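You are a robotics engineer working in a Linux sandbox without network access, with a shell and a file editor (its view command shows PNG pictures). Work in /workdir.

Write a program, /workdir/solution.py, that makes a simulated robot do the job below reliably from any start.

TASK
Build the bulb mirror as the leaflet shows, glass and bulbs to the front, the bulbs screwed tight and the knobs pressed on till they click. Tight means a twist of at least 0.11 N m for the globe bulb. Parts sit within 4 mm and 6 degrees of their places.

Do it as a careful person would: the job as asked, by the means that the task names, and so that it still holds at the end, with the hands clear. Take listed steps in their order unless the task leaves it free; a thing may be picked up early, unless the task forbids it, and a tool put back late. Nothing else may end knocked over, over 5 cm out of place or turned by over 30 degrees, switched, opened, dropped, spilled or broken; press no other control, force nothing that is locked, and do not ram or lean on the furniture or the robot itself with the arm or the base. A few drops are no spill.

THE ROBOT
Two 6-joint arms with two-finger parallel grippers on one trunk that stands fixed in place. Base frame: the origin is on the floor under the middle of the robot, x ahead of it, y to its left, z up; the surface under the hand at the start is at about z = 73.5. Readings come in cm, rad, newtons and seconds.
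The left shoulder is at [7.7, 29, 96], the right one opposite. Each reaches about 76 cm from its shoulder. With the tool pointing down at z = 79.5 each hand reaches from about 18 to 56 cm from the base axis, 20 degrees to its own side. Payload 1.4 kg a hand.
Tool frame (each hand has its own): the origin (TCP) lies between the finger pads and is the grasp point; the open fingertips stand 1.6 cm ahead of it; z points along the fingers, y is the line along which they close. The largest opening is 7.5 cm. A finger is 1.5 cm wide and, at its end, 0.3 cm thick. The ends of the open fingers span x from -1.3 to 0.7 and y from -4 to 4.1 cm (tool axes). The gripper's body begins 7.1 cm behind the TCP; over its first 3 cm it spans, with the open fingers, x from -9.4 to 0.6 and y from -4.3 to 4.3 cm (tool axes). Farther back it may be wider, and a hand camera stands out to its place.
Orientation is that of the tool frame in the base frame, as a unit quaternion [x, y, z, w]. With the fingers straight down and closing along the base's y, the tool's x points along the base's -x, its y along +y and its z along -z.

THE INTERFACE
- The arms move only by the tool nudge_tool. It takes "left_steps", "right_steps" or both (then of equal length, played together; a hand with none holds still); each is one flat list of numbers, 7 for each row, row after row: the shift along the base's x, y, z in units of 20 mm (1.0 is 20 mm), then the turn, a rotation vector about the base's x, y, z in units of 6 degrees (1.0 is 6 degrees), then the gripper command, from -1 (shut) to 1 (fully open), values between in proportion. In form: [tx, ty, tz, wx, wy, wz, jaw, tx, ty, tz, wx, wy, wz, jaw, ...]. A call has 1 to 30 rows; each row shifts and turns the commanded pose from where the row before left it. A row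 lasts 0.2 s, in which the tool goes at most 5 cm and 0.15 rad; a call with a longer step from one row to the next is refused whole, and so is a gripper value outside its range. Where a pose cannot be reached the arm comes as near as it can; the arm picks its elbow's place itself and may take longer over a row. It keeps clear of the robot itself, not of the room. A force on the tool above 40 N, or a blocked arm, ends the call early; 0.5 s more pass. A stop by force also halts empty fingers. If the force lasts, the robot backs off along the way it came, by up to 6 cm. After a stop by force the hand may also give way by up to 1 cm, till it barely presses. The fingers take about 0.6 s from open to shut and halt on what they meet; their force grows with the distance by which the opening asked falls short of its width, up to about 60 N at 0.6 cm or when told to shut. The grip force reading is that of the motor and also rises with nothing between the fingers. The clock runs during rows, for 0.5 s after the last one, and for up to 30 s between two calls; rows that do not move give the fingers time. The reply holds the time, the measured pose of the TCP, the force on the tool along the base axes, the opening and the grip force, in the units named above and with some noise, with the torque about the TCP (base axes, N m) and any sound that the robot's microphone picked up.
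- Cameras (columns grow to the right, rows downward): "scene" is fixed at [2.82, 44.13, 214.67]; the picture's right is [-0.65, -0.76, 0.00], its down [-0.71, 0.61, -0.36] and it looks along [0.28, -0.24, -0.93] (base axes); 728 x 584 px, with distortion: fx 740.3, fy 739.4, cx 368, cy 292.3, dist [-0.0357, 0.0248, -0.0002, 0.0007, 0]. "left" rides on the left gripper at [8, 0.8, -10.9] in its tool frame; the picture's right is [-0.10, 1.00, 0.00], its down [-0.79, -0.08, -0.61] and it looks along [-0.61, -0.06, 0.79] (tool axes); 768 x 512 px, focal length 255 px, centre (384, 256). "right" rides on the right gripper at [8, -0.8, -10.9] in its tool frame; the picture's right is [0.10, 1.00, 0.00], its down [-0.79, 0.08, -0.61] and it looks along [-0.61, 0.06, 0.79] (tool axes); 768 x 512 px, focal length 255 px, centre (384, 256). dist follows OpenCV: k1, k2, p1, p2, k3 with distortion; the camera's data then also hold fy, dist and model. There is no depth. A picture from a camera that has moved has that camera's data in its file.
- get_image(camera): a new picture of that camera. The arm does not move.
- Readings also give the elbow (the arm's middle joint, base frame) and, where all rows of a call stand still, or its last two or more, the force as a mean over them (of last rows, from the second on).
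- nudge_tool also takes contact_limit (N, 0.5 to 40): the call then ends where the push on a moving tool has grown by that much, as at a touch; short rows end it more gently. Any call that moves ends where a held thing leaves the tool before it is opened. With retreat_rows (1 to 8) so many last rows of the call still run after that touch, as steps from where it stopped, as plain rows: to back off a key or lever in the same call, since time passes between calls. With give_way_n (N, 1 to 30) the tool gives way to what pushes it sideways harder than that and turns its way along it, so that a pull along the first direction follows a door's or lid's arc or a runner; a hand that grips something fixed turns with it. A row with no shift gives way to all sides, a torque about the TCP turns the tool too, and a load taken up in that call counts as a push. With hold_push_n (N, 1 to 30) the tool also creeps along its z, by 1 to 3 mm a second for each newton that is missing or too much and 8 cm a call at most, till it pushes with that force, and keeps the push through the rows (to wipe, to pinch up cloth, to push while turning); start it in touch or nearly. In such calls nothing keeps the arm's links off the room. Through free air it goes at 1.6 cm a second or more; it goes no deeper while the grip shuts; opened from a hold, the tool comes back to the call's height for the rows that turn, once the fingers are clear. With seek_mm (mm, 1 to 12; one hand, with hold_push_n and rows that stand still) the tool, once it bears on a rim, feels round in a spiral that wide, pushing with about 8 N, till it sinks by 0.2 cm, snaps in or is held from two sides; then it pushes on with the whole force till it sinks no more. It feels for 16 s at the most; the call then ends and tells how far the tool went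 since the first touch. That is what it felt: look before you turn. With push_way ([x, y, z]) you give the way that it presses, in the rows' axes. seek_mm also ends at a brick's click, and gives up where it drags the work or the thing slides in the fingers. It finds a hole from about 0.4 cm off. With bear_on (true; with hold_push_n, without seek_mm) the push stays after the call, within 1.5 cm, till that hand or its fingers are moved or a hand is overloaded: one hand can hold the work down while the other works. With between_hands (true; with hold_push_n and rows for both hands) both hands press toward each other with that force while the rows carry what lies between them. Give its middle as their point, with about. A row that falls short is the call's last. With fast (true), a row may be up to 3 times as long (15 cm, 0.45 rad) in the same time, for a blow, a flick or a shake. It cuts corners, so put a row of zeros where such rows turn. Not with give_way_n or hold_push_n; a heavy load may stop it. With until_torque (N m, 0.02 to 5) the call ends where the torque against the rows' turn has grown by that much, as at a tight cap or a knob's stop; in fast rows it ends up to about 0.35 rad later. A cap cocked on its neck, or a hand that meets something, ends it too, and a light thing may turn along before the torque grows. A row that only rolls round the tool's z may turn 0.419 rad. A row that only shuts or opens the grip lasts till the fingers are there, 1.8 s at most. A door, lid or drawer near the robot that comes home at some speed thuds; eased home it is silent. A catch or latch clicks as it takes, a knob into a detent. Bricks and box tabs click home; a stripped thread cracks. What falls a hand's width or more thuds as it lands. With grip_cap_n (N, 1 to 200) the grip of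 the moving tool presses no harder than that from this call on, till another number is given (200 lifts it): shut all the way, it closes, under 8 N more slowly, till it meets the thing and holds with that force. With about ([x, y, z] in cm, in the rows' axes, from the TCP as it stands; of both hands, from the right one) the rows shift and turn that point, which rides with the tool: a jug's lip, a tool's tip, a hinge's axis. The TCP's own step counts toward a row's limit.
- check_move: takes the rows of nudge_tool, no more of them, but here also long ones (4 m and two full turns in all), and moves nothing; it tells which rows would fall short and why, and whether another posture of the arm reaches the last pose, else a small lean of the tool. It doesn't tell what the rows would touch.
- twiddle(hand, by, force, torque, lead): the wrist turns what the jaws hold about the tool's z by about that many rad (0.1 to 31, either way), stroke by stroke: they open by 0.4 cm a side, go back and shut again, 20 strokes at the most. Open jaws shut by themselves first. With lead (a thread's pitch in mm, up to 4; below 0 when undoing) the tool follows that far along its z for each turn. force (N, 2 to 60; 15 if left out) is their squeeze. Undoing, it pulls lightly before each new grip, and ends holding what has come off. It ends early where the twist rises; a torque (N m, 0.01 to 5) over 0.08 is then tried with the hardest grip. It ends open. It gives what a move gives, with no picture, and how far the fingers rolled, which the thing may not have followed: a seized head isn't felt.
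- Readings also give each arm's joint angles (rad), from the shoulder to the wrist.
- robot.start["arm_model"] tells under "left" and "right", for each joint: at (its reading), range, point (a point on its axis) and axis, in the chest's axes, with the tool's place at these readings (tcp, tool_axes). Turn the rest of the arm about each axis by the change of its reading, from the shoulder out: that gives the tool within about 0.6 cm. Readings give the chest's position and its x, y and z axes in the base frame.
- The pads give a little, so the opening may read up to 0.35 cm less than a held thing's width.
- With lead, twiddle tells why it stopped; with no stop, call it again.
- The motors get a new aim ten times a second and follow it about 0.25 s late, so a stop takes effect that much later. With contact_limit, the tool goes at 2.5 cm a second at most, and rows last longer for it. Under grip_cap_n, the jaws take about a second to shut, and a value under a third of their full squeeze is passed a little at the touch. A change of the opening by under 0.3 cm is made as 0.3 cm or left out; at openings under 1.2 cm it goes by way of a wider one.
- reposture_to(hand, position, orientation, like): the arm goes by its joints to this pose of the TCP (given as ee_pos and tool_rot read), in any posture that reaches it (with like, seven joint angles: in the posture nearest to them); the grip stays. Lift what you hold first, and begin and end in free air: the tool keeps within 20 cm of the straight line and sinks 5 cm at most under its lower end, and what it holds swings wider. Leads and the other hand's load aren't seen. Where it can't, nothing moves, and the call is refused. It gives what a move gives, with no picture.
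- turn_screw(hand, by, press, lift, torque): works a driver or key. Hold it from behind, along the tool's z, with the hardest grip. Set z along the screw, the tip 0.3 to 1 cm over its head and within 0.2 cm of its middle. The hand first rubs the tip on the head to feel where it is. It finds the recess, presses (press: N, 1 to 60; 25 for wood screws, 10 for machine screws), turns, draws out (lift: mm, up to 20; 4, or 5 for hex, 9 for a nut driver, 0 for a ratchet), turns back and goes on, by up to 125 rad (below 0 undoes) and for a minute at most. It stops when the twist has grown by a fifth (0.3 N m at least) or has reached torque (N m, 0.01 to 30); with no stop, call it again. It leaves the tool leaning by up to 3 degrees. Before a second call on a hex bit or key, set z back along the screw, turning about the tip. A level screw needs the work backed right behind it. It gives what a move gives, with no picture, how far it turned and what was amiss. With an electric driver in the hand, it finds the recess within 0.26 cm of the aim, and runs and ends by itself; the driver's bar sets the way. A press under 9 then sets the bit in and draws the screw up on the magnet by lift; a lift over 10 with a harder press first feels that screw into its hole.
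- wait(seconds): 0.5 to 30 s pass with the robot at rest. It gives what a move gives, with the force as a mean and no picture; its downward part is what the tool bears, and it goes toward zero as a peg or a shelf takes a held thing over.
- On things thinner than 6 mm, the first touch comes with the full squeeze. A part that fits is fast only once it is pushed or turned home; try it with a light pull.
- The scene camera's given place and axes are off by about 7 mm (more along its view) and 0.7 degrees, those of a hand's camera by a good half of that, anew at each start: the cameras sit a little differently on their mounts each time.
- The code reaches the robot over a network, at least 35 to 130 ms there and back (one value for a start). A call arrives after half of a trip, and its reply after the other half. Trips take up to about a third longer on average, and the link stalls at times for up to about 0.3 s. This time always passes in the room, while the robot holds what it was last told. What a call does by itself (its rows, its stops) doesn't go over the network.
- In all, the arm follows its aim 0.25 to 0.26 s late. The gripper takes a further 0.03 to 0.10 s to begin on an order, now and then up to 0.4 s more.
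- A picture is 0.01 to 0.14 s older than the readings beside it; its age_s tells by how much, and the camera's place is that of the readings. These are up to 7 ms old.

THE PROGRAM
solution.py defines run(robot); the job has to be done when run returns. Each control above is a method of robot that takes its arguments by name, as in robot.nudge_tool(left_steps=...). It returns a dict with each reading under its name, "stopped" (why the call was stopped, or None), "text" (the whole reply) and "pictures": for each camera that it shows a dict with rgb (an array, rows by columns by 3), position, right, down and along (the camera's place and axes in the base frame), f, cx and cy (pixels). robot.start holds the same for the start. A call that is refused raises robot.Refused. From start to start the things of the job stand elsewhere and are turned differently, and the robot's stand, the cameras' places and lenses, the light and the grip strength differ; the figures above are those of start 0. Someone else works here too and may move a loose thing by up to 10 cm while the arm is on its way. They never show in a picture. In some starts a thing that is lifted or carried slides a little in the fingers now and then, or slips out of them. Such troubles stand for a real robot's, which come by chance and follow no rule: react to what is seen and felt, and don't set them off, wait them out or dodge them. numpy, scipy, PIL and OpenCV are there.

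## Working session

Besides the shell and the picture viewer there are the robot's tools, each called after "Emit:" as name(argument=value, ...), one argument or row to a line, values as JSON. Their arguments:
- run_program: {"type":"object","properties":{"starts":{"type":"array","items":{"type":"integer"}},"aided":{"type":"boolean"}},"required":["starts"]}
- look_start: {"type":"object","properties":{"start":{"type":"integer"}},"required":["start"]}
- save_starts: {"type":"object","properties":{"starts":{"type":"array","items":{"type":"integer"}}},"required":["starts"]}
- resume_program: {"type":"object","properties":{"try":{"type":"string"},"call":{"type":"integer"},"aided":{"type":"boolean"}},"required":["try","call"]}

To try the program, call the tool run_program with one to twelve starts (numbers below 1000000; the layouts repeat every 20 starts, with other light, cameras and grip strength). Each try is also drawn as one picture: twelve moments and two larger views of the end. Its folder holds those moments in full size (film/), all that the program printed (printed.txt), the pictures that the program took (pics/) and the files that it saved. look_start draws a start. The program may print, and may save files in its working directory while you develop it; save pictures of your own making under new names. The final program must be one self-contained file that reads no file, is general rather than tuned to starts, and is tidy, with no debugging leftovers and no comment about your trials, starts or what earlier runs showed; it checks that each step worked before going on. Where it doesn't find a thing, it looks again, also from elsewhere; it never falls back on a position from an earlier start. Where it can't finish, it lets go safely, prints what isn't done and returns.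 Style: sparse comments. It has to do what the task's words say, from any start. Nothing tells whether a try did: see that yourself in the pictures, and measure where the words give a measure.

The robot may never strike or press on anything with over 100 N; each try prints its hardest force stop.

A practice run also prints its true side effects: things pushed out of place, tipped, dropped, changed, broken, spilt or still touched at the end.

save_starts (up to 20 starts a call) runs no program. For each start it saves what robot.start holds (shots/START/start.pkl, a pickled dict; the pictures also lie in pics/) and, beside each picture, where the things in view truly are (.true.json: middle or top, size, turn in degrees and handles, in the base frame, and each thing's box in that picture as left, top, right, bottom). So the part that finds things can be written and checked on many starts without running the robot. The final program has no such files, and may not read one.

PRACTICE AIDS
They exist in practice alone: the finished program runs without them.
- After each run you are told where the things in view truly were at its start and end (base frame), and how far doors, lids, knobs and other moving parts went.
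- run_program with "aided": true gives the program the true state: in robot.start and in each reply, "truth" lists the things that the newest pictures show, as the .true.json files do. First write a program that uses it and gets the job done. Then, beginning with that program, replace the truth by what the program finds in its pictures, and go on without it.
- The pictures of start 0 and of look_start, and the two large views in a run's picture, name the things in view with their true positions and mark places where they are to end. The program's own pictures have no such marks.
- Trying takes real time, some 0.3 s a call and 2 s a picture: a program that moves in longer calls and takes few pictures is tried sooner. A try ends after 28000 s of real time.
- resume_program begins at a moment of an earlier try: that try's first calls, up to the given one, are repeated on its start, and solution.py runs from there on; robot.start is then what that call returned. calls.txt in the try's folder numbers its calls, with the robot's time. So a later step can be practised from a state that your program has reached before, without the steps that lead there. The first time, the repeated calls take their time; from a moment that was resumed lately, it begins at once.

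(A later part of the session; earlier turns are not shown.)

```bash
cd /workdir; cat src/j_fit.py src/k_build.py
```

```text
# ---------------------------------------------------------------- fitting parts

class Fitter(Hands):
    """Puts held parts into their seats."""

    def jostle(self):
        """Allows for the mirror having shifted a little under the hand."""
        self.belief.loosen(self.base, spread((0.08, 0.08, 0), (0, 0, 0.4)))
        for thing in self.mirror():
            if thing is not self.base:
                self.belief.loosen(thing, spread((0.02, 0.02, 0.01), 0.1))

    def orient(self, arm, seat, thing):
        """Picks the best of the alike ways for a held part to sit; gives the degrees that a bulb can then be turned."""
        ease = self.rate_seat(arm, seat, grasp=inv(thing.local))
        if ease.max() < 0:
            ease = self.rate_seat(arm, seat)[:, [norm((seat.how.grasps - inv(thing.local)).reshape(-1, 16)).argmin()]]
        length, end = (v[0] for v in longest_run(ease > 0))
        if length < (4 if thing.kind == 'bulb' else 1):
            raise NoPlan(f'the {thing.kind} cannot be fitted as it is held')
        spare = max(length - 11, 0) // 2
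        self.belief.respin(thing, inv(seat.how.twins[end - spare if thing.kind == 'bulb' else ease.argmax()]))
        return 15 * min(length - 1, 10)

    def line_up(self, arm, seat, thing):
        """Holds a part just clear of its seat and squares it up in the pictures of both hands; gives the onlooker."""
        how, viewer = seat.how, self.other(arm)
        host = seat.hosts[0].thing if seat.hosts else self.base
        slipped = spread((0.06, 0.01, 0.06), (0.2, 1, 0.2))

        def at(height):
            return self.seat_pose(seat) @ move(0, 0, how.stroke + height)

        self.travel(arm, at(2.0) @ inv(thing.local))
        self.belief.loosen(thing, slipped, EYE)
        self.spot(arm, thing)
        seen = self.mirror_seen()
        sweep = arm.solve(at(np.linspace(-how.stroke, 2, 4)) @ inv(thing.local))
        sweep = [*sweep, arm.solve(at(-how.stroke) @ inv(thing.local) @ move(0, 0, -4))]
        if thing.kind == 'bulb':
            sweep += list(arm.solve(at(0) @ rz(-np.arange(30, 151, 30)) @ inv(thing.local)))
        sweep = [q for q in sweep if joint_room(q) > 0]
        keys = how.keys if thing.kind in ('pane', 'rail') else how.keys.mean(0)[None]
        self.carry_to(arm, thing, at(1.2))
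        for key in keys[np.argsort(-norm(apply(at(0), keys) - viewer.shoulder[:3, 3]))]:
            R = at(0)[:3, :3]
            doubt = R.T @ self.belief.doubt(thing, host, apply(at(0), key)) @ R
            weak = R[:, :2] @ np.linalg.eigh(doubt[:2, :2])[1][:, 1]
            slope = 0.5 if thing.kind in ('post', 'pane') else 0.15
            watching = self.watch(viewer, around(at(0) @ move(key), 2.2, (0.2, 1.6)), sweep,
                                  rate=lambda u: -2 * abs(u @ R[:, 2] - slope) - 1.5 * abs(u @ weak))
            if watching:
                self.spot(viewer, thing)
                seen = self.mirror_seen() or seen
            self.note('seen', arm, thing, self.seat_pose(seat))
        if not seen:
            raise Lost(self.base)
        if not watching:
            self.make_way(viewer, sweep)
        self.carry_to(arm, thing, at(0.7))
        self.look(arm)
        if watching:
            self.spot(viewer, thing)
        for _ in range(4):
            self.carry_to(arm, thing, at(0.3))
            self.note('near', arm, thing, self.seat_pose(seat))
            if self.miss(thing, self.seat_pose(seat))[0] < (0.13 if thing.kind in SMALL else 0.1):
                break
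        return viewer if watching else arm

    def swing(self, arm, hub, degrees, **options):
        """Turns the hand about a hub's z, following the thread; gives the degrees made and whether it got there."""
        arm.anchor()
        before, a = arm.pose(), np.linspace(0, degrees, int(abs(degrees) / 2) + 2)[1:]
        through = self.trace(arm, hub @ rz(a) @ move(0, 0, a / 360 * PITCH) @ inv(hub) @ before, **options)
        return abs(difference(arm.pose(), before)[3:] @ hub[:3, 2]) / DEG, through

    def start_thread(self, arm, seat, bulb, viewer, span):
        """Feeds a bulb up to the thread and gives it a first stroke; tells whether that went as it should."""
        start = TURNS * PITCH
        self.press(arm, bulb, lambda: self.seat_pose(seat), 2.8, floor=start - 0.5)
        if self.miss(bulb, self.seat_pose(seat))[1] > start + 0.3:
            self.relax(arm)
            return False
        hub = frame(self.seat_pose(seat)[:3, :3], bulb.pose()[:3, 3])
        angle, _ = self.swing(arm, hub, -span, speed=2.5, until_torque=0.3)
        self.note('first', arm, bulb, self.seat_pose(seat), angle)
        if angle < 40:
            self.swing(arm, hub, angle + 10, speed=2.5)
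            return False
        arm.anchor()
        self.line(arm, move(hub[:3, 2] * np.clip(arm.force @ hub[:3, 2] / 12, 0, 0.35)) @ arm.pose())
        self.belief.loosen(bulb, spread((0.1, 0.02, 0.1), 2), EYE)
        self.jostle()
        self.spot(viewer, bulb)
        self.note('started', arm, bulb, self.seat_pose(seat))
        if self.miss(bulb, self.seat_pose(seat))[1] < start + 0.25:
            return True
        self.swing(arm, hub, angle + 10, speed=2.5)
        return False

    def has_caught(self, arm, seat, bulb, viewer):
        """Whether a bulb that has been let go stays straight; one that sags is gripped again."""
        self.jostle()
        self.belief.loosen(bulb, spread(0, (5, 5, 0)), bulb.local @ PIVOT)
        for eye in {arm, viewer}:
            self.look(eye)
        sag = norm(apply(inv(self.seat_pose(seat)), bulb.pose()[:3, 3])[:2])
        self.note('released', arm, bulb, self.seat_pose(seat), sag * 10)
        return sag < 0.3

    def tighten(self, arm, seat, bulb, viewer, grasp, span):
        """Screws a bulb in until the twist has stopped strokes running; gives False, holding it, if it never caught."""
        turned, stops = span, 0
        for stroke in range(26):
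            self.grip(arm, 2 * BULB_RADIUS + 1.0)
            if stroke < 2 and not self.has_caught(arm, seat, bulb, viewer):
                self.step(arm, frame(arm.pose()[:3, :3], bulb.pose()[:3, 3]))
                self.clasp(arm, bulb, 2 * BULB_RADIUS)
                return False
            hub = frame(self.seat_pose(seat)[:3, :3], bulb.pose()[:3, 3])
            now = heading((inv(hub) @ arm.pose() @ inv(grasp))[:3, 0])
            arm.anchor()
            self.trace(arm, hub @ rz(np.linspace(now, 0, int(abs(now) / 2) + 3)[1:]) @ grasp, 3.6)
            if stroke < 1 or norm(arm.force) > 4:
                self.sighted(self.look(arm), bulb, [(bulb, spread(0.15, 0.2))])
                hub = frame(self.seat_pose(seat)[:3, :3], bulb.pose()[:3, 3])
            if norm(difference(hub @ grasp, arm.pose())[:3]) > 0.17:
                self.step(arm, hub @ grasp)
            squeeze = GRIP['bulb'] + (12 if turned > 540 * TURNS else 0)
            if abs(self.grip(arm, 0, grip_cap_n=squeeze) - 2 * BULB_RADIUS) > 0.6:
                self.let_go(arm, 2 * BULB_RADIUS)
                raise Lost(bulb)
            angle, through = self.swing(arm, hub, -span, speed=1.5 if stops else 3.2, until_torque=0.2 + 0.04 * stops)
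            self.note('stroke', stroke, round(angle), round(turned + angle), through, arm.force @ hub[:3, :3], arm.gap)
            advance = min(angle, max(360 * TURNS - turned, 0)) / 360 * PITCH
            bulb.local, turned = bulb.local @ move(0, 0, -advance), turned + angle
            stops = 0 if through else stops + 1 if angle < 45 else 1
            if stops >= (2 if turned > 270 * TURNS else 4):
                return True
        self.let_go(arm, 2 * BULB_RADIUS)
        raise Failed('a bulb does not get tight')

    def fix(self, seat, thing, height=0.0):
        home = inv(self.base.pose()) @ self.seat_pose(seat) @ move(0, 0, height)
        self.belief.put(thing, self.base, home, spread((0.04, 0.04, 0.15), (0.6, 0.6, 0.5)), home)
        seat.thing = thing

    def insert(self, arm, seat, thing, viewer, span):
        """Slides or screws a lined-up part home; tells whether it got there."""
        if thing.kind == 'bulb':
            if not self.start_thread(arm, seat, thing, viewer, span):
                return False
            grasp = frame(inv(thing.local)[:3, :3], np.zeros(3))
            self.fix(seat, thing, (TURNS - span / 360) * PITCH)
            return self.tighten(arm, seat, thing, viewer, grasp, span)
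        self.press(arm, thing, lambda: self.seat_pose(seat), 4, 36 if thing.kind == 'knob' else 7)
        self.relax(arm)
        if thing.kind == 'knob':
            home = self.heard('snap', 'click')
        else:
            self.belief.loosen(thing, spread((0.15, 0.02, 0.15), (0.6, 2, 0.6)), EYE)
            self.jostle()
            self.spot(viewer, thing)
            home = self.miss(thing, self.seat_pose(seat))[1] < 0.4
        self.note('pressed', arm, thing, self.seat_pose(seat))
        if home:
            self.fix(seat, thing)
        return home

    def withdraw(self, arm, seat, thing):
        goal = self.seat_pose(seat)
        arm.anchor()
        self.line(arm, move(goal[:3, 2] * (seat.how.stroke + 2 - self.miss(thing, goal)[1])) @ arm.pose(), 0.8)
        self.belief.loosen(thing, spread((0.1, 0.02, 0.1), (1, 3, 1)), EYE)
        self.jostle()
        self.spot(arm, thing)

    def fit(self, arm, seat, thing):
        """Puts a held part into its seat, lets go and sees that it stays."""
        for _ in range(4):
            span = self.orient(arm, seat, thing)
            viewer = self.line_up(arm, seat, thing)
            self.note('lined up')
            if self.insert(arm, seat, thing, viewer, span):
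                break
            self.withdraw(arm, seat, thing)
        else:
            raise Failed(f'the {thing.kind} does not go in')
        self.let_go(arm, arm.gap + 0.1 + 0.2 * (thing.kind == 'bulb'))
        seat.done = True
        self.jostle()
        if not any(self.in_seat(self.look(eye), seat) for eye in (arm, viewer)):
            raise Lost(thing)
        self.note('left', arm, thing, self.base.pose() @ seat.local)

    def in_seat(self, view, seat):
        thing = seat.thing
        seen = self.sighted(view, thing, [(thing, spread((0.1, 0.1, 0.5), 1), thing.local)])
        return seen and max(self.miss(thing, self.seat_pose(seat))) < 0.45


# ---------------------------------------------------------------- the job

OVERVIEWS = [(29, 36, 103, 5, 12, 0), (30, 12, 102, -25, 12, 0), (34, 24, 103, -10, 24, 0), (38, 14, 98, -25, 6, -45),
             (33, 46, 98, 20, 5, -30), (26, 28, 99, 0, 5, 0), (36, 40, 102, 10, 24, 20)]


class Builder(Fitter):
    """Works through the leaflet."""

    def __init__(self, robot):
        super().__init__(robot)
        self.served, self.bumps = [], 0

    def overview(self):
        """Finds the trays and the base from high above."""
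        large = [self.bulb_tray, self.base, self.frame_tray]
        self.hazards = [fixed_box((17, -100, 0), (150, 100, TABLE + 17.5)), fixed_box((55, -100, 0), (150, 100, 140))]
        for arm in self.belief.arms:
            self.look_at_fingers(View(arm, self.robot.start['pictures'][arm.name]['rgb']))
            self.park(arm)
        for k, (x, y, z, yaw, pitch, roll) in enumerate(OVERVIEWS):
            for arm in self.belief.arms:
                self.travel(arm, tool((x, y * arm.side + 4, z), yaw * arm.side, pitch, roll * arm.side))
                view = self.picture(arm)
                self.look_at_fingers(view)
                self.belief.observe(view)
                for thing in large:
                    if not thing.known and self.find(view, thing) and thing is self.bulb_tray:
                        self.unpack(view)
                self.note('overview', view)
            self.belief.soften(0.15)
            if k and all(thing.known for thing in large):
                self.hazards = []
                return
        raise Failed(f'the {next(thing.kind for thing in large if not thing.known)} is nowhere to be seen')

    def unpack(self, view):
        """The bulbs and the pane come in holders on their tray."""
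        self.belief.put(self.belief.add('pane'), self.bulb_tray, PANE_SLOT, spread((0.25, 0.1, 0.05), (0.7, 0.2, 0.3)))
        for nest in NESTS:
            bulb = self.belief.add('bulb')
            self.belief.put(bulb, self.bulb_tray, nest, spread(0.08, (1.5, 1.5, 0)), nest @ PIVOT)
        self.belief.observe(view, self.group(self.bulb_tray))

    def survey(self):
        """Finds all parts. The arms keep to the strip of table that the trays take up."""
        self.overview()
        (x, right, _), left = self.bulb_tray.pose()[:3, 3], self.frame_tray.pose()[1, 3]
        self.front_edge, self.middle = x - 17, (left + right) / 2
        self.area = np.array([(x - 18, right - 24), (x + 20, left + 22)])
        self.room = np.array([TABLE_BOX, fixed_box((0, -100, 0), (30, 100, 30), move(x + 20.5, 0, TABLE) @ ry(30)),
                              fixed_box((x + 28, -100, 105), (150, 100, 140))])
        for tray, kinds, spot in ((self.frame_tray, ('rail', 'post', 'post'), (0, 0, 0)),
                                  (self.frame_tray, ('finial', 'finial'), (6, -10, 0)),
                                  (self.bulb_tray, ('knob', 'knob'), (0, -9, 0))):
            self.seek([self.belief.add(kind) for kind in kinds], apply(tray.pose(), spot), 30)
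        for arm in self.belief.arms:
            self.look_over(arm, self.base, (22, 32))

    def seek(self, wanted, near, radius, height=6):
        """Searches the table for things, outward from a place and from ever new viewpoints."""
        cells = np.stack(grid(*[np.arange(a + 2, b, 3) for a, b in self.area.T], [TABLE + 3.5]), 1)
        reach = 8 if wanted[0].kind in SMALL else 13 if wanted[0].kind in HANDLING else 20
        need = np.exp(-norm(cells[:, :2] - near[:2]) / 10)
        self.hazards = [fixed_box((-radius, -radius, 0), (radius, radius, height), move(*near[:2], TABLE))]
        try:
            for _ in range(12):
                target = cells[need.argmax()] if reach < 15 else near + self.belief.rng.normal(0, (3, 3, 0))
                arm = min(self.free_arms(), key=lambda a: norm(a.shoulder[:3, 3] - target) + self.belief.rng.normal(0, 4))
                self.watch(arm, cells[norm(cells - target) < reach], near=(14 + reach, 22 + reach), rate=lambda u: 2 * u[:, 2])
                view = self.look(arm)
                for thing in wanted:
                    if not thing.known and not self.find(view, thing):
                        break
                else:
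                    return True
                uv, depth = project(view.arm.camera(), cells)
                need[(sample(view.mask, uv) == 0) & (depth > 0) & (depth < 35)] *= 0.3
                need[norm(cells - target) < 5] *= 0.5
            return False
        finally:
            self.hazards = []

    def back_off(self):
        """Opens the empty hands and draws them out of tight places."""
        for arm in self.free_arms():
            if arm.jaw < -0.9:
                self.grip(arm, arm.gap + 1.2)
            self.step_clear(arm, 2)

    def refind(self, thing, looks):
        """Looks for a thing where it was, then all round that place."""
        place, tall = thing.pose()[:3, 3], thing is self.base and self.seats[0].done
        arms = sorted(self.free_arms(), key=lambda arm: norm(arm.shoulder[:3, 3] - place))
        near = (16, 28) if thing.kind in HANDLING else (26, 36)
        if thing.known and any(self.look_over(arms[k % len(arms)], thing, near) for k in range(looks)):
            return True
        thing.known = False
        if thing.kind in PATTERNS and self.seek([thing], place, *(22, 25) if tall else (14, 6)):
            return True
        if thing.kind not in HANDLING:
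            thing.known, self.hazards = True, [fixed_box((-22, -22, 0), (22, 22, 25), move(*place[:2], TABLE))]
            raise Hopeless(f'the {thing.kind} cannot be found')
        return False

    def recover(self, thing, dropped):
        """Finds a thing again that was moved or has fallen."""
        seat = next((seat for seat in self.seats if seat.thing is thing), None)
        thing.known = not dropped
        self.back_off()
        if isinstance(thing.parent, Thing):
            self.refind(thing.parent, 1)
        found = self.refind(thing, 1 + bool(seat) + (thing.kind not in PATTERNS))
        if seat and not (found and thing.parent is self.base and seat.done and self.in_seat(self.view, seat)):
            seat.done, seat.thing = False, None
            if found and thing.parent:
                self.belief.put(thing, None, thing.pose(), spread(0.1, 1))
        if not found:
            raise Failed(f'the {thing.kind} cannot be found')

    def move_tray(self, tray, goal):
        """Slides a tray straight along its length, with all that lies on it."""
        self.homes.setdefault(tray, tray.pose())
        for _ in range(2):
            start = level(tray.pose())
            shift = apply(inv(start), goal[:3, 3])[1]
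            if abs(shift) > 1.0:
                self.load_trays()
                self.drag(tray, start @ move(0, np.linspace(0, shift, int(abs(shift) / 0.6) + 2), 0))

    def restore(self, tray):
        self.persist(lambda: self.move_tray(tray, self.homes[tray]), lambda: self.offset(tray) < 2.8, 3)

    def relocate(self, seat):
        """Moves the base to where the hands can work on it, clearing small parts out of its way."""
        way, served = self.choose_stand([s for s in self.seats[self.seats.index(seat):] if not s.done])
        self.note('stand', way[-1][:2, 3], heading(way[-1][:3, 1]), len(served))
        swept = [self.base.boxes(T) for T in way]
        for thing in self.loose('knob', 'finial') * (len(way) > 1):
            if room_for(thing.pose(), thing.shape.probes, np.vstack(swept)) < 0.8:
                arm = max(self.free_arms(), key=lambda a: (rate_picks(self, a, thing) - HANDLING[thing.kind].costs).max())
                self.relay(arm, thing, avoid=swept)
        for slack in (0.3, 1.0, 1.2, 1.5, 2.0, 2.0) * (len(way) > 1):
            if self.seats[0].done:
                push = self.plan_push(way[-1])
                if push is None:
                    break
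                self.shove(*push)
            elif norm(planar(inv(self.base.pose()) @ way[-1])) > 1.3 * slack:
                rest = self.drag_way(way[-1], [])
                if rest is None:
                    break
                self.drag(self.base, rest)
        self.served = served

    def fill(self, seat):
        """Does one step of the leaflet, from whatever state the last attempt has left."""
        for arm in self.belief.arms:
            if self.held(arm):
                try:
                    return self.fit(arm, seat, self.held(arm))
                except NoPlan:
                    self.put_back(arm)
        if not self.loose(seat.kind):
            raise Failed(f'a {seat.kind} is missing')
        self.load_trays()
        choice = self.choose_part(seat) if seat in self.served else None
        for _ in range(2):
            if choice is None:
                self.relocate(seat)
                choice = self.choose_part(seat)
        if choice is None:
            raise NoPlan(f'no hand can fit the {seat.kind}')
        thing, arm, merit = choice
        self.note('seat', self.seats.index(seat), seat.kind, arm.name)
        if pull := self.tray_pull(thing, arm, merit):
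            self.move_tray(thing.parent, thing.parent.pose() @ move(0, -pull, 0))
        self.fetch(arm, thing, merit)
        self.note('fetched')
        self.fit(arm, seat, thing)

    def put_back(self, arm):
        """Lays a held part down where it came from, or on a free spot."""
        thing, rng = self.held(arm), self.belief.rng
        how, poses = HANDLING[thing.kind], [thing.origin]
        if thing.kind not in ('pane', 'bulb'):
            spots = np.c_[rng.uniform(self.area[0] + 4, self.area[1] - 4, (300, 2)), np.zeros(300)]
            spots[:, 2] = self.floor_at(spots)
            poses += list(move(spots) @ rz(rng.uniform(0, 360, 300)) @ PATTERNS[thing.kind][0].rests[0])
        boxes = self.obstacles(arm, other_arm=False)
        free = room_for(move(Z * 0.5) @ np.array(poses), thing.shape.probes, boxes) > 0.3
        poses = (np.array(poses)[free | (np.arange(len(poses)) == 0)][:, None] @ how.twins).reshape(-1, 4, 4)
        T = poses @ inv(thing.local)
        ease = comfort(self, arm, stack(T, move(Z * 2.5) @ T, T @ move(0, 0, -3.5)), boxes, arm.gap + 1.2)
        if ease.max() < 0:
            raise NoPlan(f'there is no place to put the {thing.kind} down')
        self.put_down(arm, thing, poses[(ease > 0).argmax()])

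    def persist(self, task, done, tries=7):
        """Repeats a task, dealing with what went wrong, until it is done."""
        lost = None
        for _ in range(tries):
            try:
                if lost:
                    thing, dropped, lost = lost.thing, lost.dropped, None
                    self.recover(thing, dropped)
                if not done():
                    task()
            except Lost as trouble:
                lost = trouble
                self.note('trouble', trouble)
            except Bumped as trouble:
                lost, self.bumps = Lost(self.base), self.bumps + 1
                self.note('trouble', trouble)
                if self.bumps > 2:
                    raise Hopeless('the arms keep meeting things') from trouble
            except Failed as trouble:
                self.note('trouble', trouble)
                self.back_off()
            if done() and not lost:
                return True
        return False

    def inspect(self):
        """Looks the finished mirror over; raises Lost for a part that isn't in its place."""
        unseen = [seat for seat in self.seats if seat.done]
        for k in range(6):
            if k > 1 and not unseen:
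                return
            arm = self.belief.arms[k % 2]
            points = [apply(self.seat_pose(s), Z * (1 if s.kind in SMALL else 2)) for s in unseen or self.seats]
            front = -self.base.pose()[:3, 1]
            self.watch(arm, np.array(points) + 2.5 * front, near=(22, 32), rate=lambda u: u @ front)
            view = self.look(arm)
            unseen = [seat for seat in unseen if not self.in_seat(view, seat)]
        if unseen:
            raise Lost(unseen[0].thing)

    def build(self):
        self.survey()
        self.note('surveyed')
        self.assemble()

    def assemble(self):
        for _ in range(2):
            for seat in self.seats:
                if not self.persist(lambda: self.fill(seat), lambda: seat.done) and seat.kind not in SMALL:
                    return
                if seat.kind in ('pane', 'rail'):
                    self.restore(self.bulb_tray if seat.kind == 'pane' else self.frame_tray)
                self.note('done')
            self.persist(self.inspect, lambda: False, 1)
            if all(seat.done for seat in self.seats):
                return

    def stand_down(self):
        """Puts down what is held and takes the hands clear."""
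        for arm in self.belief.arms:
            self.persist(lambda: self.put_back(arm), lambda: not self.held(arm), 2)
        for tray in self.trays:
            self.restore(tray)
        for arm in self.free_arms():
            try:
                self.park(arm)
            except Failed:
                self.back_off()
```

```bash
cd /workdir; cat src/d_arm.py src/e_rig.py; tail -22 src/b_shape.py
```

```text
# ---------------------------------------------------------------- arms

PLAY = np.array([[0.04, 0.18, 0.11, 0.6, 0.52, 0.5], [0, 0.006, 0.004, 0.02, 0, 0]]) * DEG
SLACK = np.array([0.06, 0.06, 0.08, 0.15, 0.15, 0.18]) * DEG
SAG = np.array([0, 0.012, 0.035, 0.02, 0, 0]) * DEG


class Arm:
    """Readings and the estimated true geometry of one arm."""

    def __init__(self, belief, name):
        self.name, self.side, self.belief = name, 1 if name == 'left' else -1, belief
        self.errors = np.array([np.zeros(6), np.zeros(6), SAG, np.zeros(6)])
        self.root, self.mount = EYE, nominal_mount(self.side)
        self.shoulder = move(6, 30 * self.side, 90)
        self.q = self.goal = self.aim = self.play = self.force = self.torque = self.cached = None
        self.way, self.lead, self.gap, self.jaw = np.zeros(6), np.zeros(6), 7.5, 1.0
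        self.sigma = np.r_[np.array([1, 1.5, 2, 3, 2.2, 2.2]) * DEG, SLACK, SAG * 0.8, np.full(6, 0.08 * DEG),
                           spread((0.9, 0.6, 0.5), 0.45), spread(0.27, 0.25)]
        belief.enrol(self, self.sigma)
        belief.arms.append(self)

    def read(self, R, position):
        self.q, self.cached = inverse(self.side, frame(R, position)), None

    def anchor(self):
        """Takes the arm to be resting where it was told to, so that the next rows cancel its lag."""
        self.play = PLAY[0] + PLAY[1] * levers(chain(self.side, self.q))
        if self.goal is not None:
            self.lead = self.lead + self.goal - self.q
        self.goal, self.aim = self.q, self.q + self.play * self.way

    def brace(self):
        """From here on, what the arm falls short by is taken to be a push on something."""
        self.anchor()
        self.lead = np.zeros(6)

    def error(self, q):
        offset, slack, sag, backlash = self.errors
        return offset + slack + sag * levers(chain(self.side, q)) + backlash * self.way

    def frames(self, q=None):
        if q is not None:
            return self.root @ chain(self.side, q + self.error(q))
        if self.cached is None:
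            self.cached = self.frames(self.q)
        return self.cached

    def pose(self, q=None):
        return self.frames(q)[..., 6, :, :]

    def camera(self):
        return self.pose() @ self.mount

    def solve(self, T):
        """Readings at which the tool truly is at T."""
        true = inverse(self.side, inv(self.root) @ T)
        return true - self.error(true - self.errors[0])

    def jacobian(self, size):
        J = joint_twists(self.side, self.frames())
        H = np.zeros((6, size))
        H[:, self.slot][:, :30] = np.hstack([J, J, J * levers(chain(self.side, self.q)), J * self.way,
                                            adjoint(self.root @ self.shoulder)])
        return H

    def camera_jacobian(self, size):
        H = self.jacobian(size)
        H[:, self.slot][:, 30:] = adjoint(self.camera())
        return H

    def correct(self, d):
        self.errors = self.errors + d[:24].reshape(4, 6)
        self.root = self.root @ self.shoulder @ exp6(d[24:30]) @ inv(self.shoulder)
        self.mount, self.cached = self.mount @ exp6(d[30:]), None

    def age(self, travel):
        """What the model doesn't explain changes as the arm travels."""
        keep, P = np.exp(-(travel + 0.3 * DEG) / (25 * DEG)), self.belief.P
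        slack = slice(self.slot.start + 6, self.slot.start + 12)
        self.errors[1] *= keep
        P[slack] *= keep
        P[:, slack] *= keep
        P[slack, slack] += np.diag((1 - keep ** 2) * SLACK ** 2)
        self.cached = None

    def spheres(self, C, gap=None):
        table = arm_spheres(self.gap if gap is None else gap)
        T = C[..., table[:, 0].astype(int), :, :]
        return (T[..., :3, :3] @ table[:, 1:4, None])[..., 0] + T[..., :3, 3], table[:, 4], table[:, 5]

    def blinds(self):
        """The arm as something that hides things; each finger is a few thin plates."""
        plates = [move(-0.3, 0, -1), move(-2.15, 0, -1.5) @ ry(34), move(-2.4, 0, -4.4)]
        halves = [(1.0, 0.25, 2.6), (1.0, 0.3, 3.0), (3.1, 0.6, 2.0)]
        fingers = [fixed_box(-np.array(half), half, self.pose() @ move(0, sign * (self.gap / 2 + half[1]), 0) @ plate)
                   for plate, half in zip(plates, halves) for sign in (-1, 1)]
        return np.vstack([self.boxes(), fingers])

    def boxes(self, q=None, berth=0):
        """The arm as an obstacle; the robot itself wants a wide berth between the arms' links."""
        centres, radii, _ = self.spheres(self.frames(q))
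        radii = radii + berth * np.array([0, 3.4, 3.4, 2.2, 1.5, 0, 0.5])[arm_spheres(0)[:, 0].astype(int)] * (radii > 1.5)
        return np.c_[np.tile(np.eye(3).ravel(), (len(radii), 1)), centres, 0 * centres, radii]


# ---------------------------------------------------------------- moving

def fixed_box(low, high, T=EYE):
    low, high = np.array(low, float), np.array(high, float)
    return np.r_[T[:3, :3].ravel(), apply(T, (low + high) / 2), (high - low) / 2, 0]


TABLE_BOX = fixed_box((-20, -150, 0), (150, 150, TABLE))
TRUNK = np.array([fixed_box((-12, -44, 60), (16.3, 44, 87.6)), fixed_box((-12, -6, 60), (0, 6, 200))])


def distance_to(points, radii, boxes, cap=4.0):
    """Least gap between spheres (poses x spheres) and boxes, for each pose."""
    R, centre, half, rounding = boxes[:, :9].reshape(-1, 3, 3), boxes[:, 9:12], boxes[:, 12:15], boxes[:, 15]
    extent = (abs(R) @ half[..., None])[..., 0] + rounding[:, None] + cap
    low, high = points.min(0) - radii[:, None], points.max(0) + radii[:, None]
    s, b = np.nonzero(((low[:, None] < centre + extent) & (high[:, None] > centre - extent)).all(2))
    outside = abs((points[:, s] - centre[b]).swapaxes(0, 1) @ R[b]) - half[b][:, None]
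    gaps = norm(np.maximum(outside, 0)) + np.minimum(outside.max(2), 0) - (rounding[b] + radii[s])[:, None]
    return gaps.min(0, initial=cap)


def shifted(T, boxes):
    return np.c_[(T[:3, :3] @ boxes[:, :9].reshape(-1, 3, 3)).reshape(-1, 9), apply(T, boxes[:, 9:12]), boxes[:, 12:]]


def placed(T, spheres):
    """Centres of spheres in each of the poses T."""
    return spheres[:, :3] @ T[..., :3, :3].swapaxes(-1, -2) + T[..., None, :3, 3]


def room_for(T, spheres, boxes):
    """Least gap between a rigid set of spheres and boxes, for each of the poses T."""
    flat = T.reshape(-1, 4, 4)
    parts = [distance_to(placed(flat[i:i + 100], spheres), spheres[:, 3], boxes) for i in range(0, len(flat), 100)]
    return np.concatenate([[], *parts]).reshape(T.shape[:-2])


def between(T0, T1, step=0.5):
    """Poses on the straight way from T0 to T1, without T0."""
    d = difference(T1, T0)
    count = int(max(norm(d[:3]) / step, norm(d[3:]) / (4 * step * DEG))) + 1
    u = np.arange(1, count + 1)[:, None] / count
    return frame(Rotation.from_rotvec(d[3:] * u).as_matrix() @ T0[:3, :3], T0[:3, 3] + d[:3] * u)


def subdivide(a, b, step=2 * DEG):
    return np.linspace(a, b, int(abs(b - a).max() / step) + 2)


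class Rig:
    """The robot's controls, on top of what is known of the arms and the things."""

    def __init__(self, robot):
        self.robot, self.belief, self.sounds, self.view = robot, Belief(), [], None
        self.left, self.right = Arm(self.belief, 'left'), Arm(self.belief, 'right')
        self.room, self.hazards = np.array([TABLE_BOX]), []
        self.fingers = self.belief.add('fingers', SHAPES['knob'])
        self.take(robot.start)
        for arm in self.belief.arms:
            arm.anchor()

    def other(self, arm):
        return self.left if arm is self.right else self.right

    def take(self, reply):
        self.reply = reply
        self.sounds += [line for line in reply.get('text', '').split('\n') if line.startswith('heard')]
        for arm in self.belief.arms:
            joints = np.delete(reply[arm.name + '_joint angles'], 2)
            arm.read(forward(arm.side, joints)[:3, :3], reply[arm.name + '_ee_pos'])
            arm.gap, arm.force = reply[arm.name + '_finger_gap'], np.array(reply[arm.name + '_force'])
            arm.torque = np.array(reply[arm.name + '_torque'])

    def heard(self, *sounds):
        return any(sound in line for sound in sounds for line in self.sounds)

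    def picture(self, arm):
        shot = self.robot.get_image(camera=arm.name)['pictures'][arm.name]
        R = Rotation.from_matrix(np.array([shot['right'], shot['down'], shot['along']]).T).as_matrix()
        T = frame(R, shot['position']) @ inv(nominal_mount(arm.side))
        arm.read(T[:3, :3], T[:3, 3])
        return View(arm, shot['rgb'])

    def look(self, arm, things=None):
        self.view = view = self.picture(arm)
        view.matches = self.belief.observe(view, things)
        return view

    def look_at_fingers(self, view):
        """Finds how the camera sits on its hand."""
        self.fingers.shape = finger_shape(view.arm.side, view.arm.gap)
        self.belief.put(self.fingers, view.arm, EYE, np.zeros(6))
        found = self.belief.observe(view, [self.fingers]).get(self.fingers)
        self.fingers.known, self.fingers.parent = False, None
        view.mask = hand_mask(view.arm.mount, view.arm.gap)
        return bool(found and found.good)

    def held(self, arm):
        return next((t for t in self.belief.things if t.known and t.parent is arm), None)

    def obstacles(self, arm, ignore=(), other_arm=True, sight=False):
        ignore = [*ignore, arm and self.held(arm)]
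        boxes = [t.boxes() for t in self.belief.things if t.known and t not in ignore]
        if other_arm:
            boxes.append(self.other(arm).blinds() if sight else self.other(arm).boxes(berth=1))
        return np.vstack([self.room] + boxes + ([] if sight else self.hazards))

    def clearance(self, arm, q, boxes, gap=None, load=None):
        """Free space round the arm and its load (thing, pose in the hand) at joint readings q."""
        q = np.reshape(q, (-1, 6))
        free = np.full(len(q), -9.0)
        valid = np.flatnonzero(joint_room(q) > 1.5)
        for part in np.array_split(valid, len(valid) // 60 + 1) if len(valid) else []:
            C = arm.frames(q[part])
            centres, radii, berth = arm.spheres(C, gap)
            radii = radii + berth
            if load:
                probes = load[0].shape.probes
                centres = np.concatenate([centres, placed(C[:, 6] @ load[1], probes)], 1)
                radii = np.r_[radii, probes[:, 3]]
            column = fixed_box((0, -5.5, -5), (0, 5.5, 7), arm.shoulder) + np.r_[np.zeros(12), 5.5, 0, 0, 0]
            own = norm(centres[:, 12:, None] - centres[:, None, :9]) - radii[12:, None] - radii[:9] + 3
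            free[part] = np.min([distance_to(centres[:, 1:], radii[1:], np.vstack([boxes, TRUNK])),
                                 distance_to(centres[:, 10:], radii[10:], column[None]),
                                 own[:, 2:].min((1, 2))], 0)
        return free

    def route(self, arm, goal, berth=1.5):
        """Corners of a free way through joint space, or None."""
        thing, boxes, start = self.held(arm), self.obstacles(arm), arm.q
        load = thing and (thing, thing.local)
        ends = self.clearance(arm, [start, goal], boxes, load=load)

        def passable(q):
            need = np.min([np.full(len(q), berth), ends[0] + 0.1 * abs(q - start).max(1) / DEG,
                           ends[1] + 0.1 * abs(q - goal).max(1) / DEG], 0)
            return self.clearance(arm, q, boxes, load=load) >= need - 0.15

        def free(a, b):
            return passable(subdivide(a, b)).all()

        if ends[1] < -1:
            return None
        if free(start, goal):
            return [start, goal]
        way = self.detour(arm, start, goal, free) or self.search(start, goal, passable)
        if way is None:
            return None
        for _ in range(2):
            corners = np.vstack([way[:1]] + [np.linspace(a, b, 4)[1:] for a, b in zip(way, way[1:])])
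            way, i = [corners[0]], 0
            while i < len(corners) - 1:
                i = next(j for j in range(len(corners) - 1, i, -1) if j == i + 1 or free(corners[i], corners[j]))
                way.append(corners[i])
            way.reverse()
        return way

    def detour(self, arm, start, goal, free):
        options = []
        for q in (start, goal):
            T = arm.pose(q)
            moved = [move(Z * up) @ T @ move(0, 0, -back) for up, back in ((5, 0), (0, 5), (10, 2), (16, 2), (4, 10))]
            options.append([q] + [v for v in arm.solve(np.array(moved)) if joint_room(v) > 2 and free(q, v)])
        for a, b in sorted(itertools.product(*options), key=lambda p: norm(p[0] - start) + norm(p[1] - goal))[1:]:
            if free(a, b):
                return [start, a, b, goal]
        return None

    def search(self, start, goal, passable):
        """Grows two random trees until they meet."""
        trees, rng = [([start], [0]), ([goal], [0])], self.belief.rng

        def extend(tree, target):
            nodes, parents = tree
            near = int(norm((np.array(nodes) - target) * (2, 2, 2, 1, 1, 0.7)).argmin())
            steps = subdivide(nodes[near], target)
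            reach = np.argmin(np.r_[passable(steps[1:]), False])
            for k in sorted({*range(8, reach, 8), reach} - {0}):
                nodes.append(steps[k])
                parents.append(near)
                near = len(nodes) - 1
            return near, reach == len(steps) - 1

        def branch(tree, k):
            return [tree[0][k]] + (branch(tree, tree[1][k]) if k else [])

        for attempt in range(500):
            one, two = trees[::1 - 2 * (attempt % 2)]
            middle = start + (goal - start) * rng.random()
            target = middle + rng.normal(size=6) * rng.uniform(0.1, 0.8) + rng.random() * np.r_[0, -0.5, np.zeros(4)]
            i, _ = extend(one, np.clip(target, LOW + 0.05, HIGH - 0.05))
            j, met = extend(two, one[0][i])
            if met:
                way = branch(one, i)[::-1] + branch(two, j)[1:]
                return way[::-1] if attempt % 2 else way
        return None

    def send(self, arm, path, **options):
        """Plays one row for each joint position; gives False where the robot stopped short."""
        rows = []
        arm.age(abs(np.diff([arm.goal, *path], axis=0)).max(1).sum())
        for q in path:
            arm.way = np.clip(arm.way + (q - arm.goal) / (0.1 * DEG), -1, 1)
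            aim = q + arm.play * arm.way
            step = difference(forward(arm.side, aim), forward(arm.side, arm.aim))
            parts = int(max(norm(step[:3]) / 4.9, norm(step[3:]) / 0.148)) + 1
            rows += [[*step[:3] / 2 / parts, *step[3:] / (6 * DEG) / parts, arm.jaw]] * parts
            arm.goal, arm.aim = q, aim
        for part in np.array_split(rows, (len(rows) + 29) // 30):
            self.take(self.robot.nudge_tool(**{arm.name + '_steps': part.ravel().tolist()}, **options))
            if self.reply['stopped'] or 'out of reach' in self.reply['text']:
                arm.brace()
                return False
        return True

    def follow(self, arm, way, speed=3.2, rest=1, **options):
        """Runs along close joint positions with at most speed cm in a row, easing in and out."""
        way = np.vstack([arm.goal, way])
        T = forward(arm.side, way)
        turns = norm((T[1:, :3, :3] - T[:-1, :3, :3]).reshape(-1, 9)) / np.sqrt(2)
        cost = np.max([norm(np.diff(T[:, :3, 3], axis=0)), turns * 28, abs(np.diff(way, axis=0)).max(1) * 25], 0)
        length = np.r_[0, np.cumsum(cost + 1e-9)]
        for count in itertools.count(1):
            k = np.arange(1, count + 1)
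            steps = np.minimum(1, np.minimum(k * 0.4, (count + 1 - k) * 0.3 + 0.05))
            if steps.sum() * speed >= length[-1]:
                break
        marks = np.r_[np.cumsum(steps) / steps.sum(), np.ones(rest)] * length[-1]
        return self.send(arm, np.stack([np.interp(marks, length, q) for q in way.T], 1), **options)

    def go(self, arm, goal, speed=3.2):
        """Moves through free space to joint readings or to a tool pose."""
        goal = arm.solve(goal) if goal.ndim == 2 else goal
        for berth in (1.5, 1.5, 0.8, 0.4):
            arm.anchor()
            way = self.route(arm, goal, berth)
            if way is None:
                continue
            path = np.vstack([subdivide(a, b)[1:] for a, b in zip(way, way[1:])])
            if self.follow(arm, path, speed):
                return
            if self.reply['stopped']:
                self.follow(arm, path[norm(path - arm.q).argmin()::-1][:5], 1.0)
                raise Bumped(f'the {arm.name} arm has met something')
        raise Blocked(f'the {arm.name} arm found no way')

    def trace(self, arm, poses, speed=1.0, **options):
        """Moves the tool through close poses, on from where it was last told to be."""
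        way = arm.solve(np.concatenate([[arm.pose(arm.goal)], poses]))
        if not joint_room(way[1:]).min() > 0.3:
            raise Blocked(f'a move lies out of the {arm.name} arm\'s reach')
        return self.follow(arm, way[1:], speed, **options)

    def line(self, arm, T, speed=1.0, **options):
        return self.trace(arm, between(arm.pose(arm.goal), T), speed, **options)

    def step(self, arm, T, point=(0, 0, 0), slack=0.5, speed=0.7):
        """A short, exact move of a point of the hand; the sticky wrist isn't reversed for less than slack degrees."""
        arm.anchor()
        goal, aim = arm.solve(T), apply(T, point)
        if not joint_room(goal) > 0.3:
            raise Blocked(f'a move lies out of the {arm.name} arm\'s reach')
        lazy = (abs(goal - arm.q) < slack * DEG) & ((goal - arm.q) * arm.way < 0) & (np.arange(6) > 2)
        goal = np.where(lazy, arm.q, goal)
        J = joint_twists(arm.side, arm.frames())[:, :3]
        goal[:3] += np.linalg.solve(J[:3] + np.cross(J[3:].T, aim).T, aim - apply(arm.pose(goal), point))
        return self.follow(arm, subdivide(arm.q, goal)[1:], speed)

    def relax(self, arm):
        """Takes back the push that has built up since the arm was braced."""
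        arm.anchor()
        self.follow(arm, subdivide(arm.goal, arm.goal - 0.85 * arm.lead)[1:], 1.0)
        arm.brace()

    def grip(self, arm, gap, **options):
        arm.jaw = float(np.clip(gap / 3.75 - 1, -1, 1))
        self.send(arm, [arm.goal], **options)
        return arm.gap
    return s.finish()


SHAPES = {'base': base_shape(), 'post': post_shape(), 'rail': rail_shape(), 'pane': pane_shape(),
          'bulb': bulb_shape(), 'knob': knob_shape(), 'finial': finial_shape(),
          'frame tray': tray_shape(False), 'bulb tray': tray_shape(True)}
SMALL = ('finial', 'knob', 'bulb')


def arm_spheres(gap):
    """Link, centre, radius and extra berth of spheres that cover an arm."""
    rows = [(1, 0, 0, z, 4.3, 1.2) for z in (0, 7, 14, 20, 26.4)]
    rows += [(2, x, 0, 6, 3.5, 1.2) for x in (2, 8, 14, 19)] + [(2, 24.5, 0, 5, 3.6, 1.2)]
    rows += [(3, 3, 0, 2, 3.6, 1), (3, 7.4, 0, 5.5, 3.9, 1), (4, 0, 0, 0, 3.6, 1), (4, 3.5, 0, 0, 3.2, 1)]
    rows += [(6, -4.4, 0, -11, 3.3, 0.6), (6, 8.9, 0, -12.4, 2.3, 0.6)]
    rows += [(6, x, 0, -13, 1.2, 0.6) for x in (0.5, 3, 5.5)]
    rows += [(6, x, y, -8.4, 1.8, 0.5) for x in (-0.9, -4.4, -7.8) for y in (-2.8, 0, 2.8)]
    fingers = [(1.4, 0.2, (-1.1, -0.3, 0.5)), (0.5, 0.24, (-1.8, -0.7, 0.45)), (-0.5, 0.3, (-2.6, -1.1, 0.4)),
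               (-1.6, 0.4, (-3.3, -1.5, 0.3)), (-3, 0.7, (-3.9, 0)), (-4.6, 1.05, (-6, -3.2, -0.3)),
               (-6.2, 1.2, (-8.4, -4.4, -0.5))]
    rows += [(6, x, sign * (gap / 2 + r), z, r, 0) for z, r, xs in fingers for x in xs for sign in (-1, 1)]
    return np.array(rows)
```

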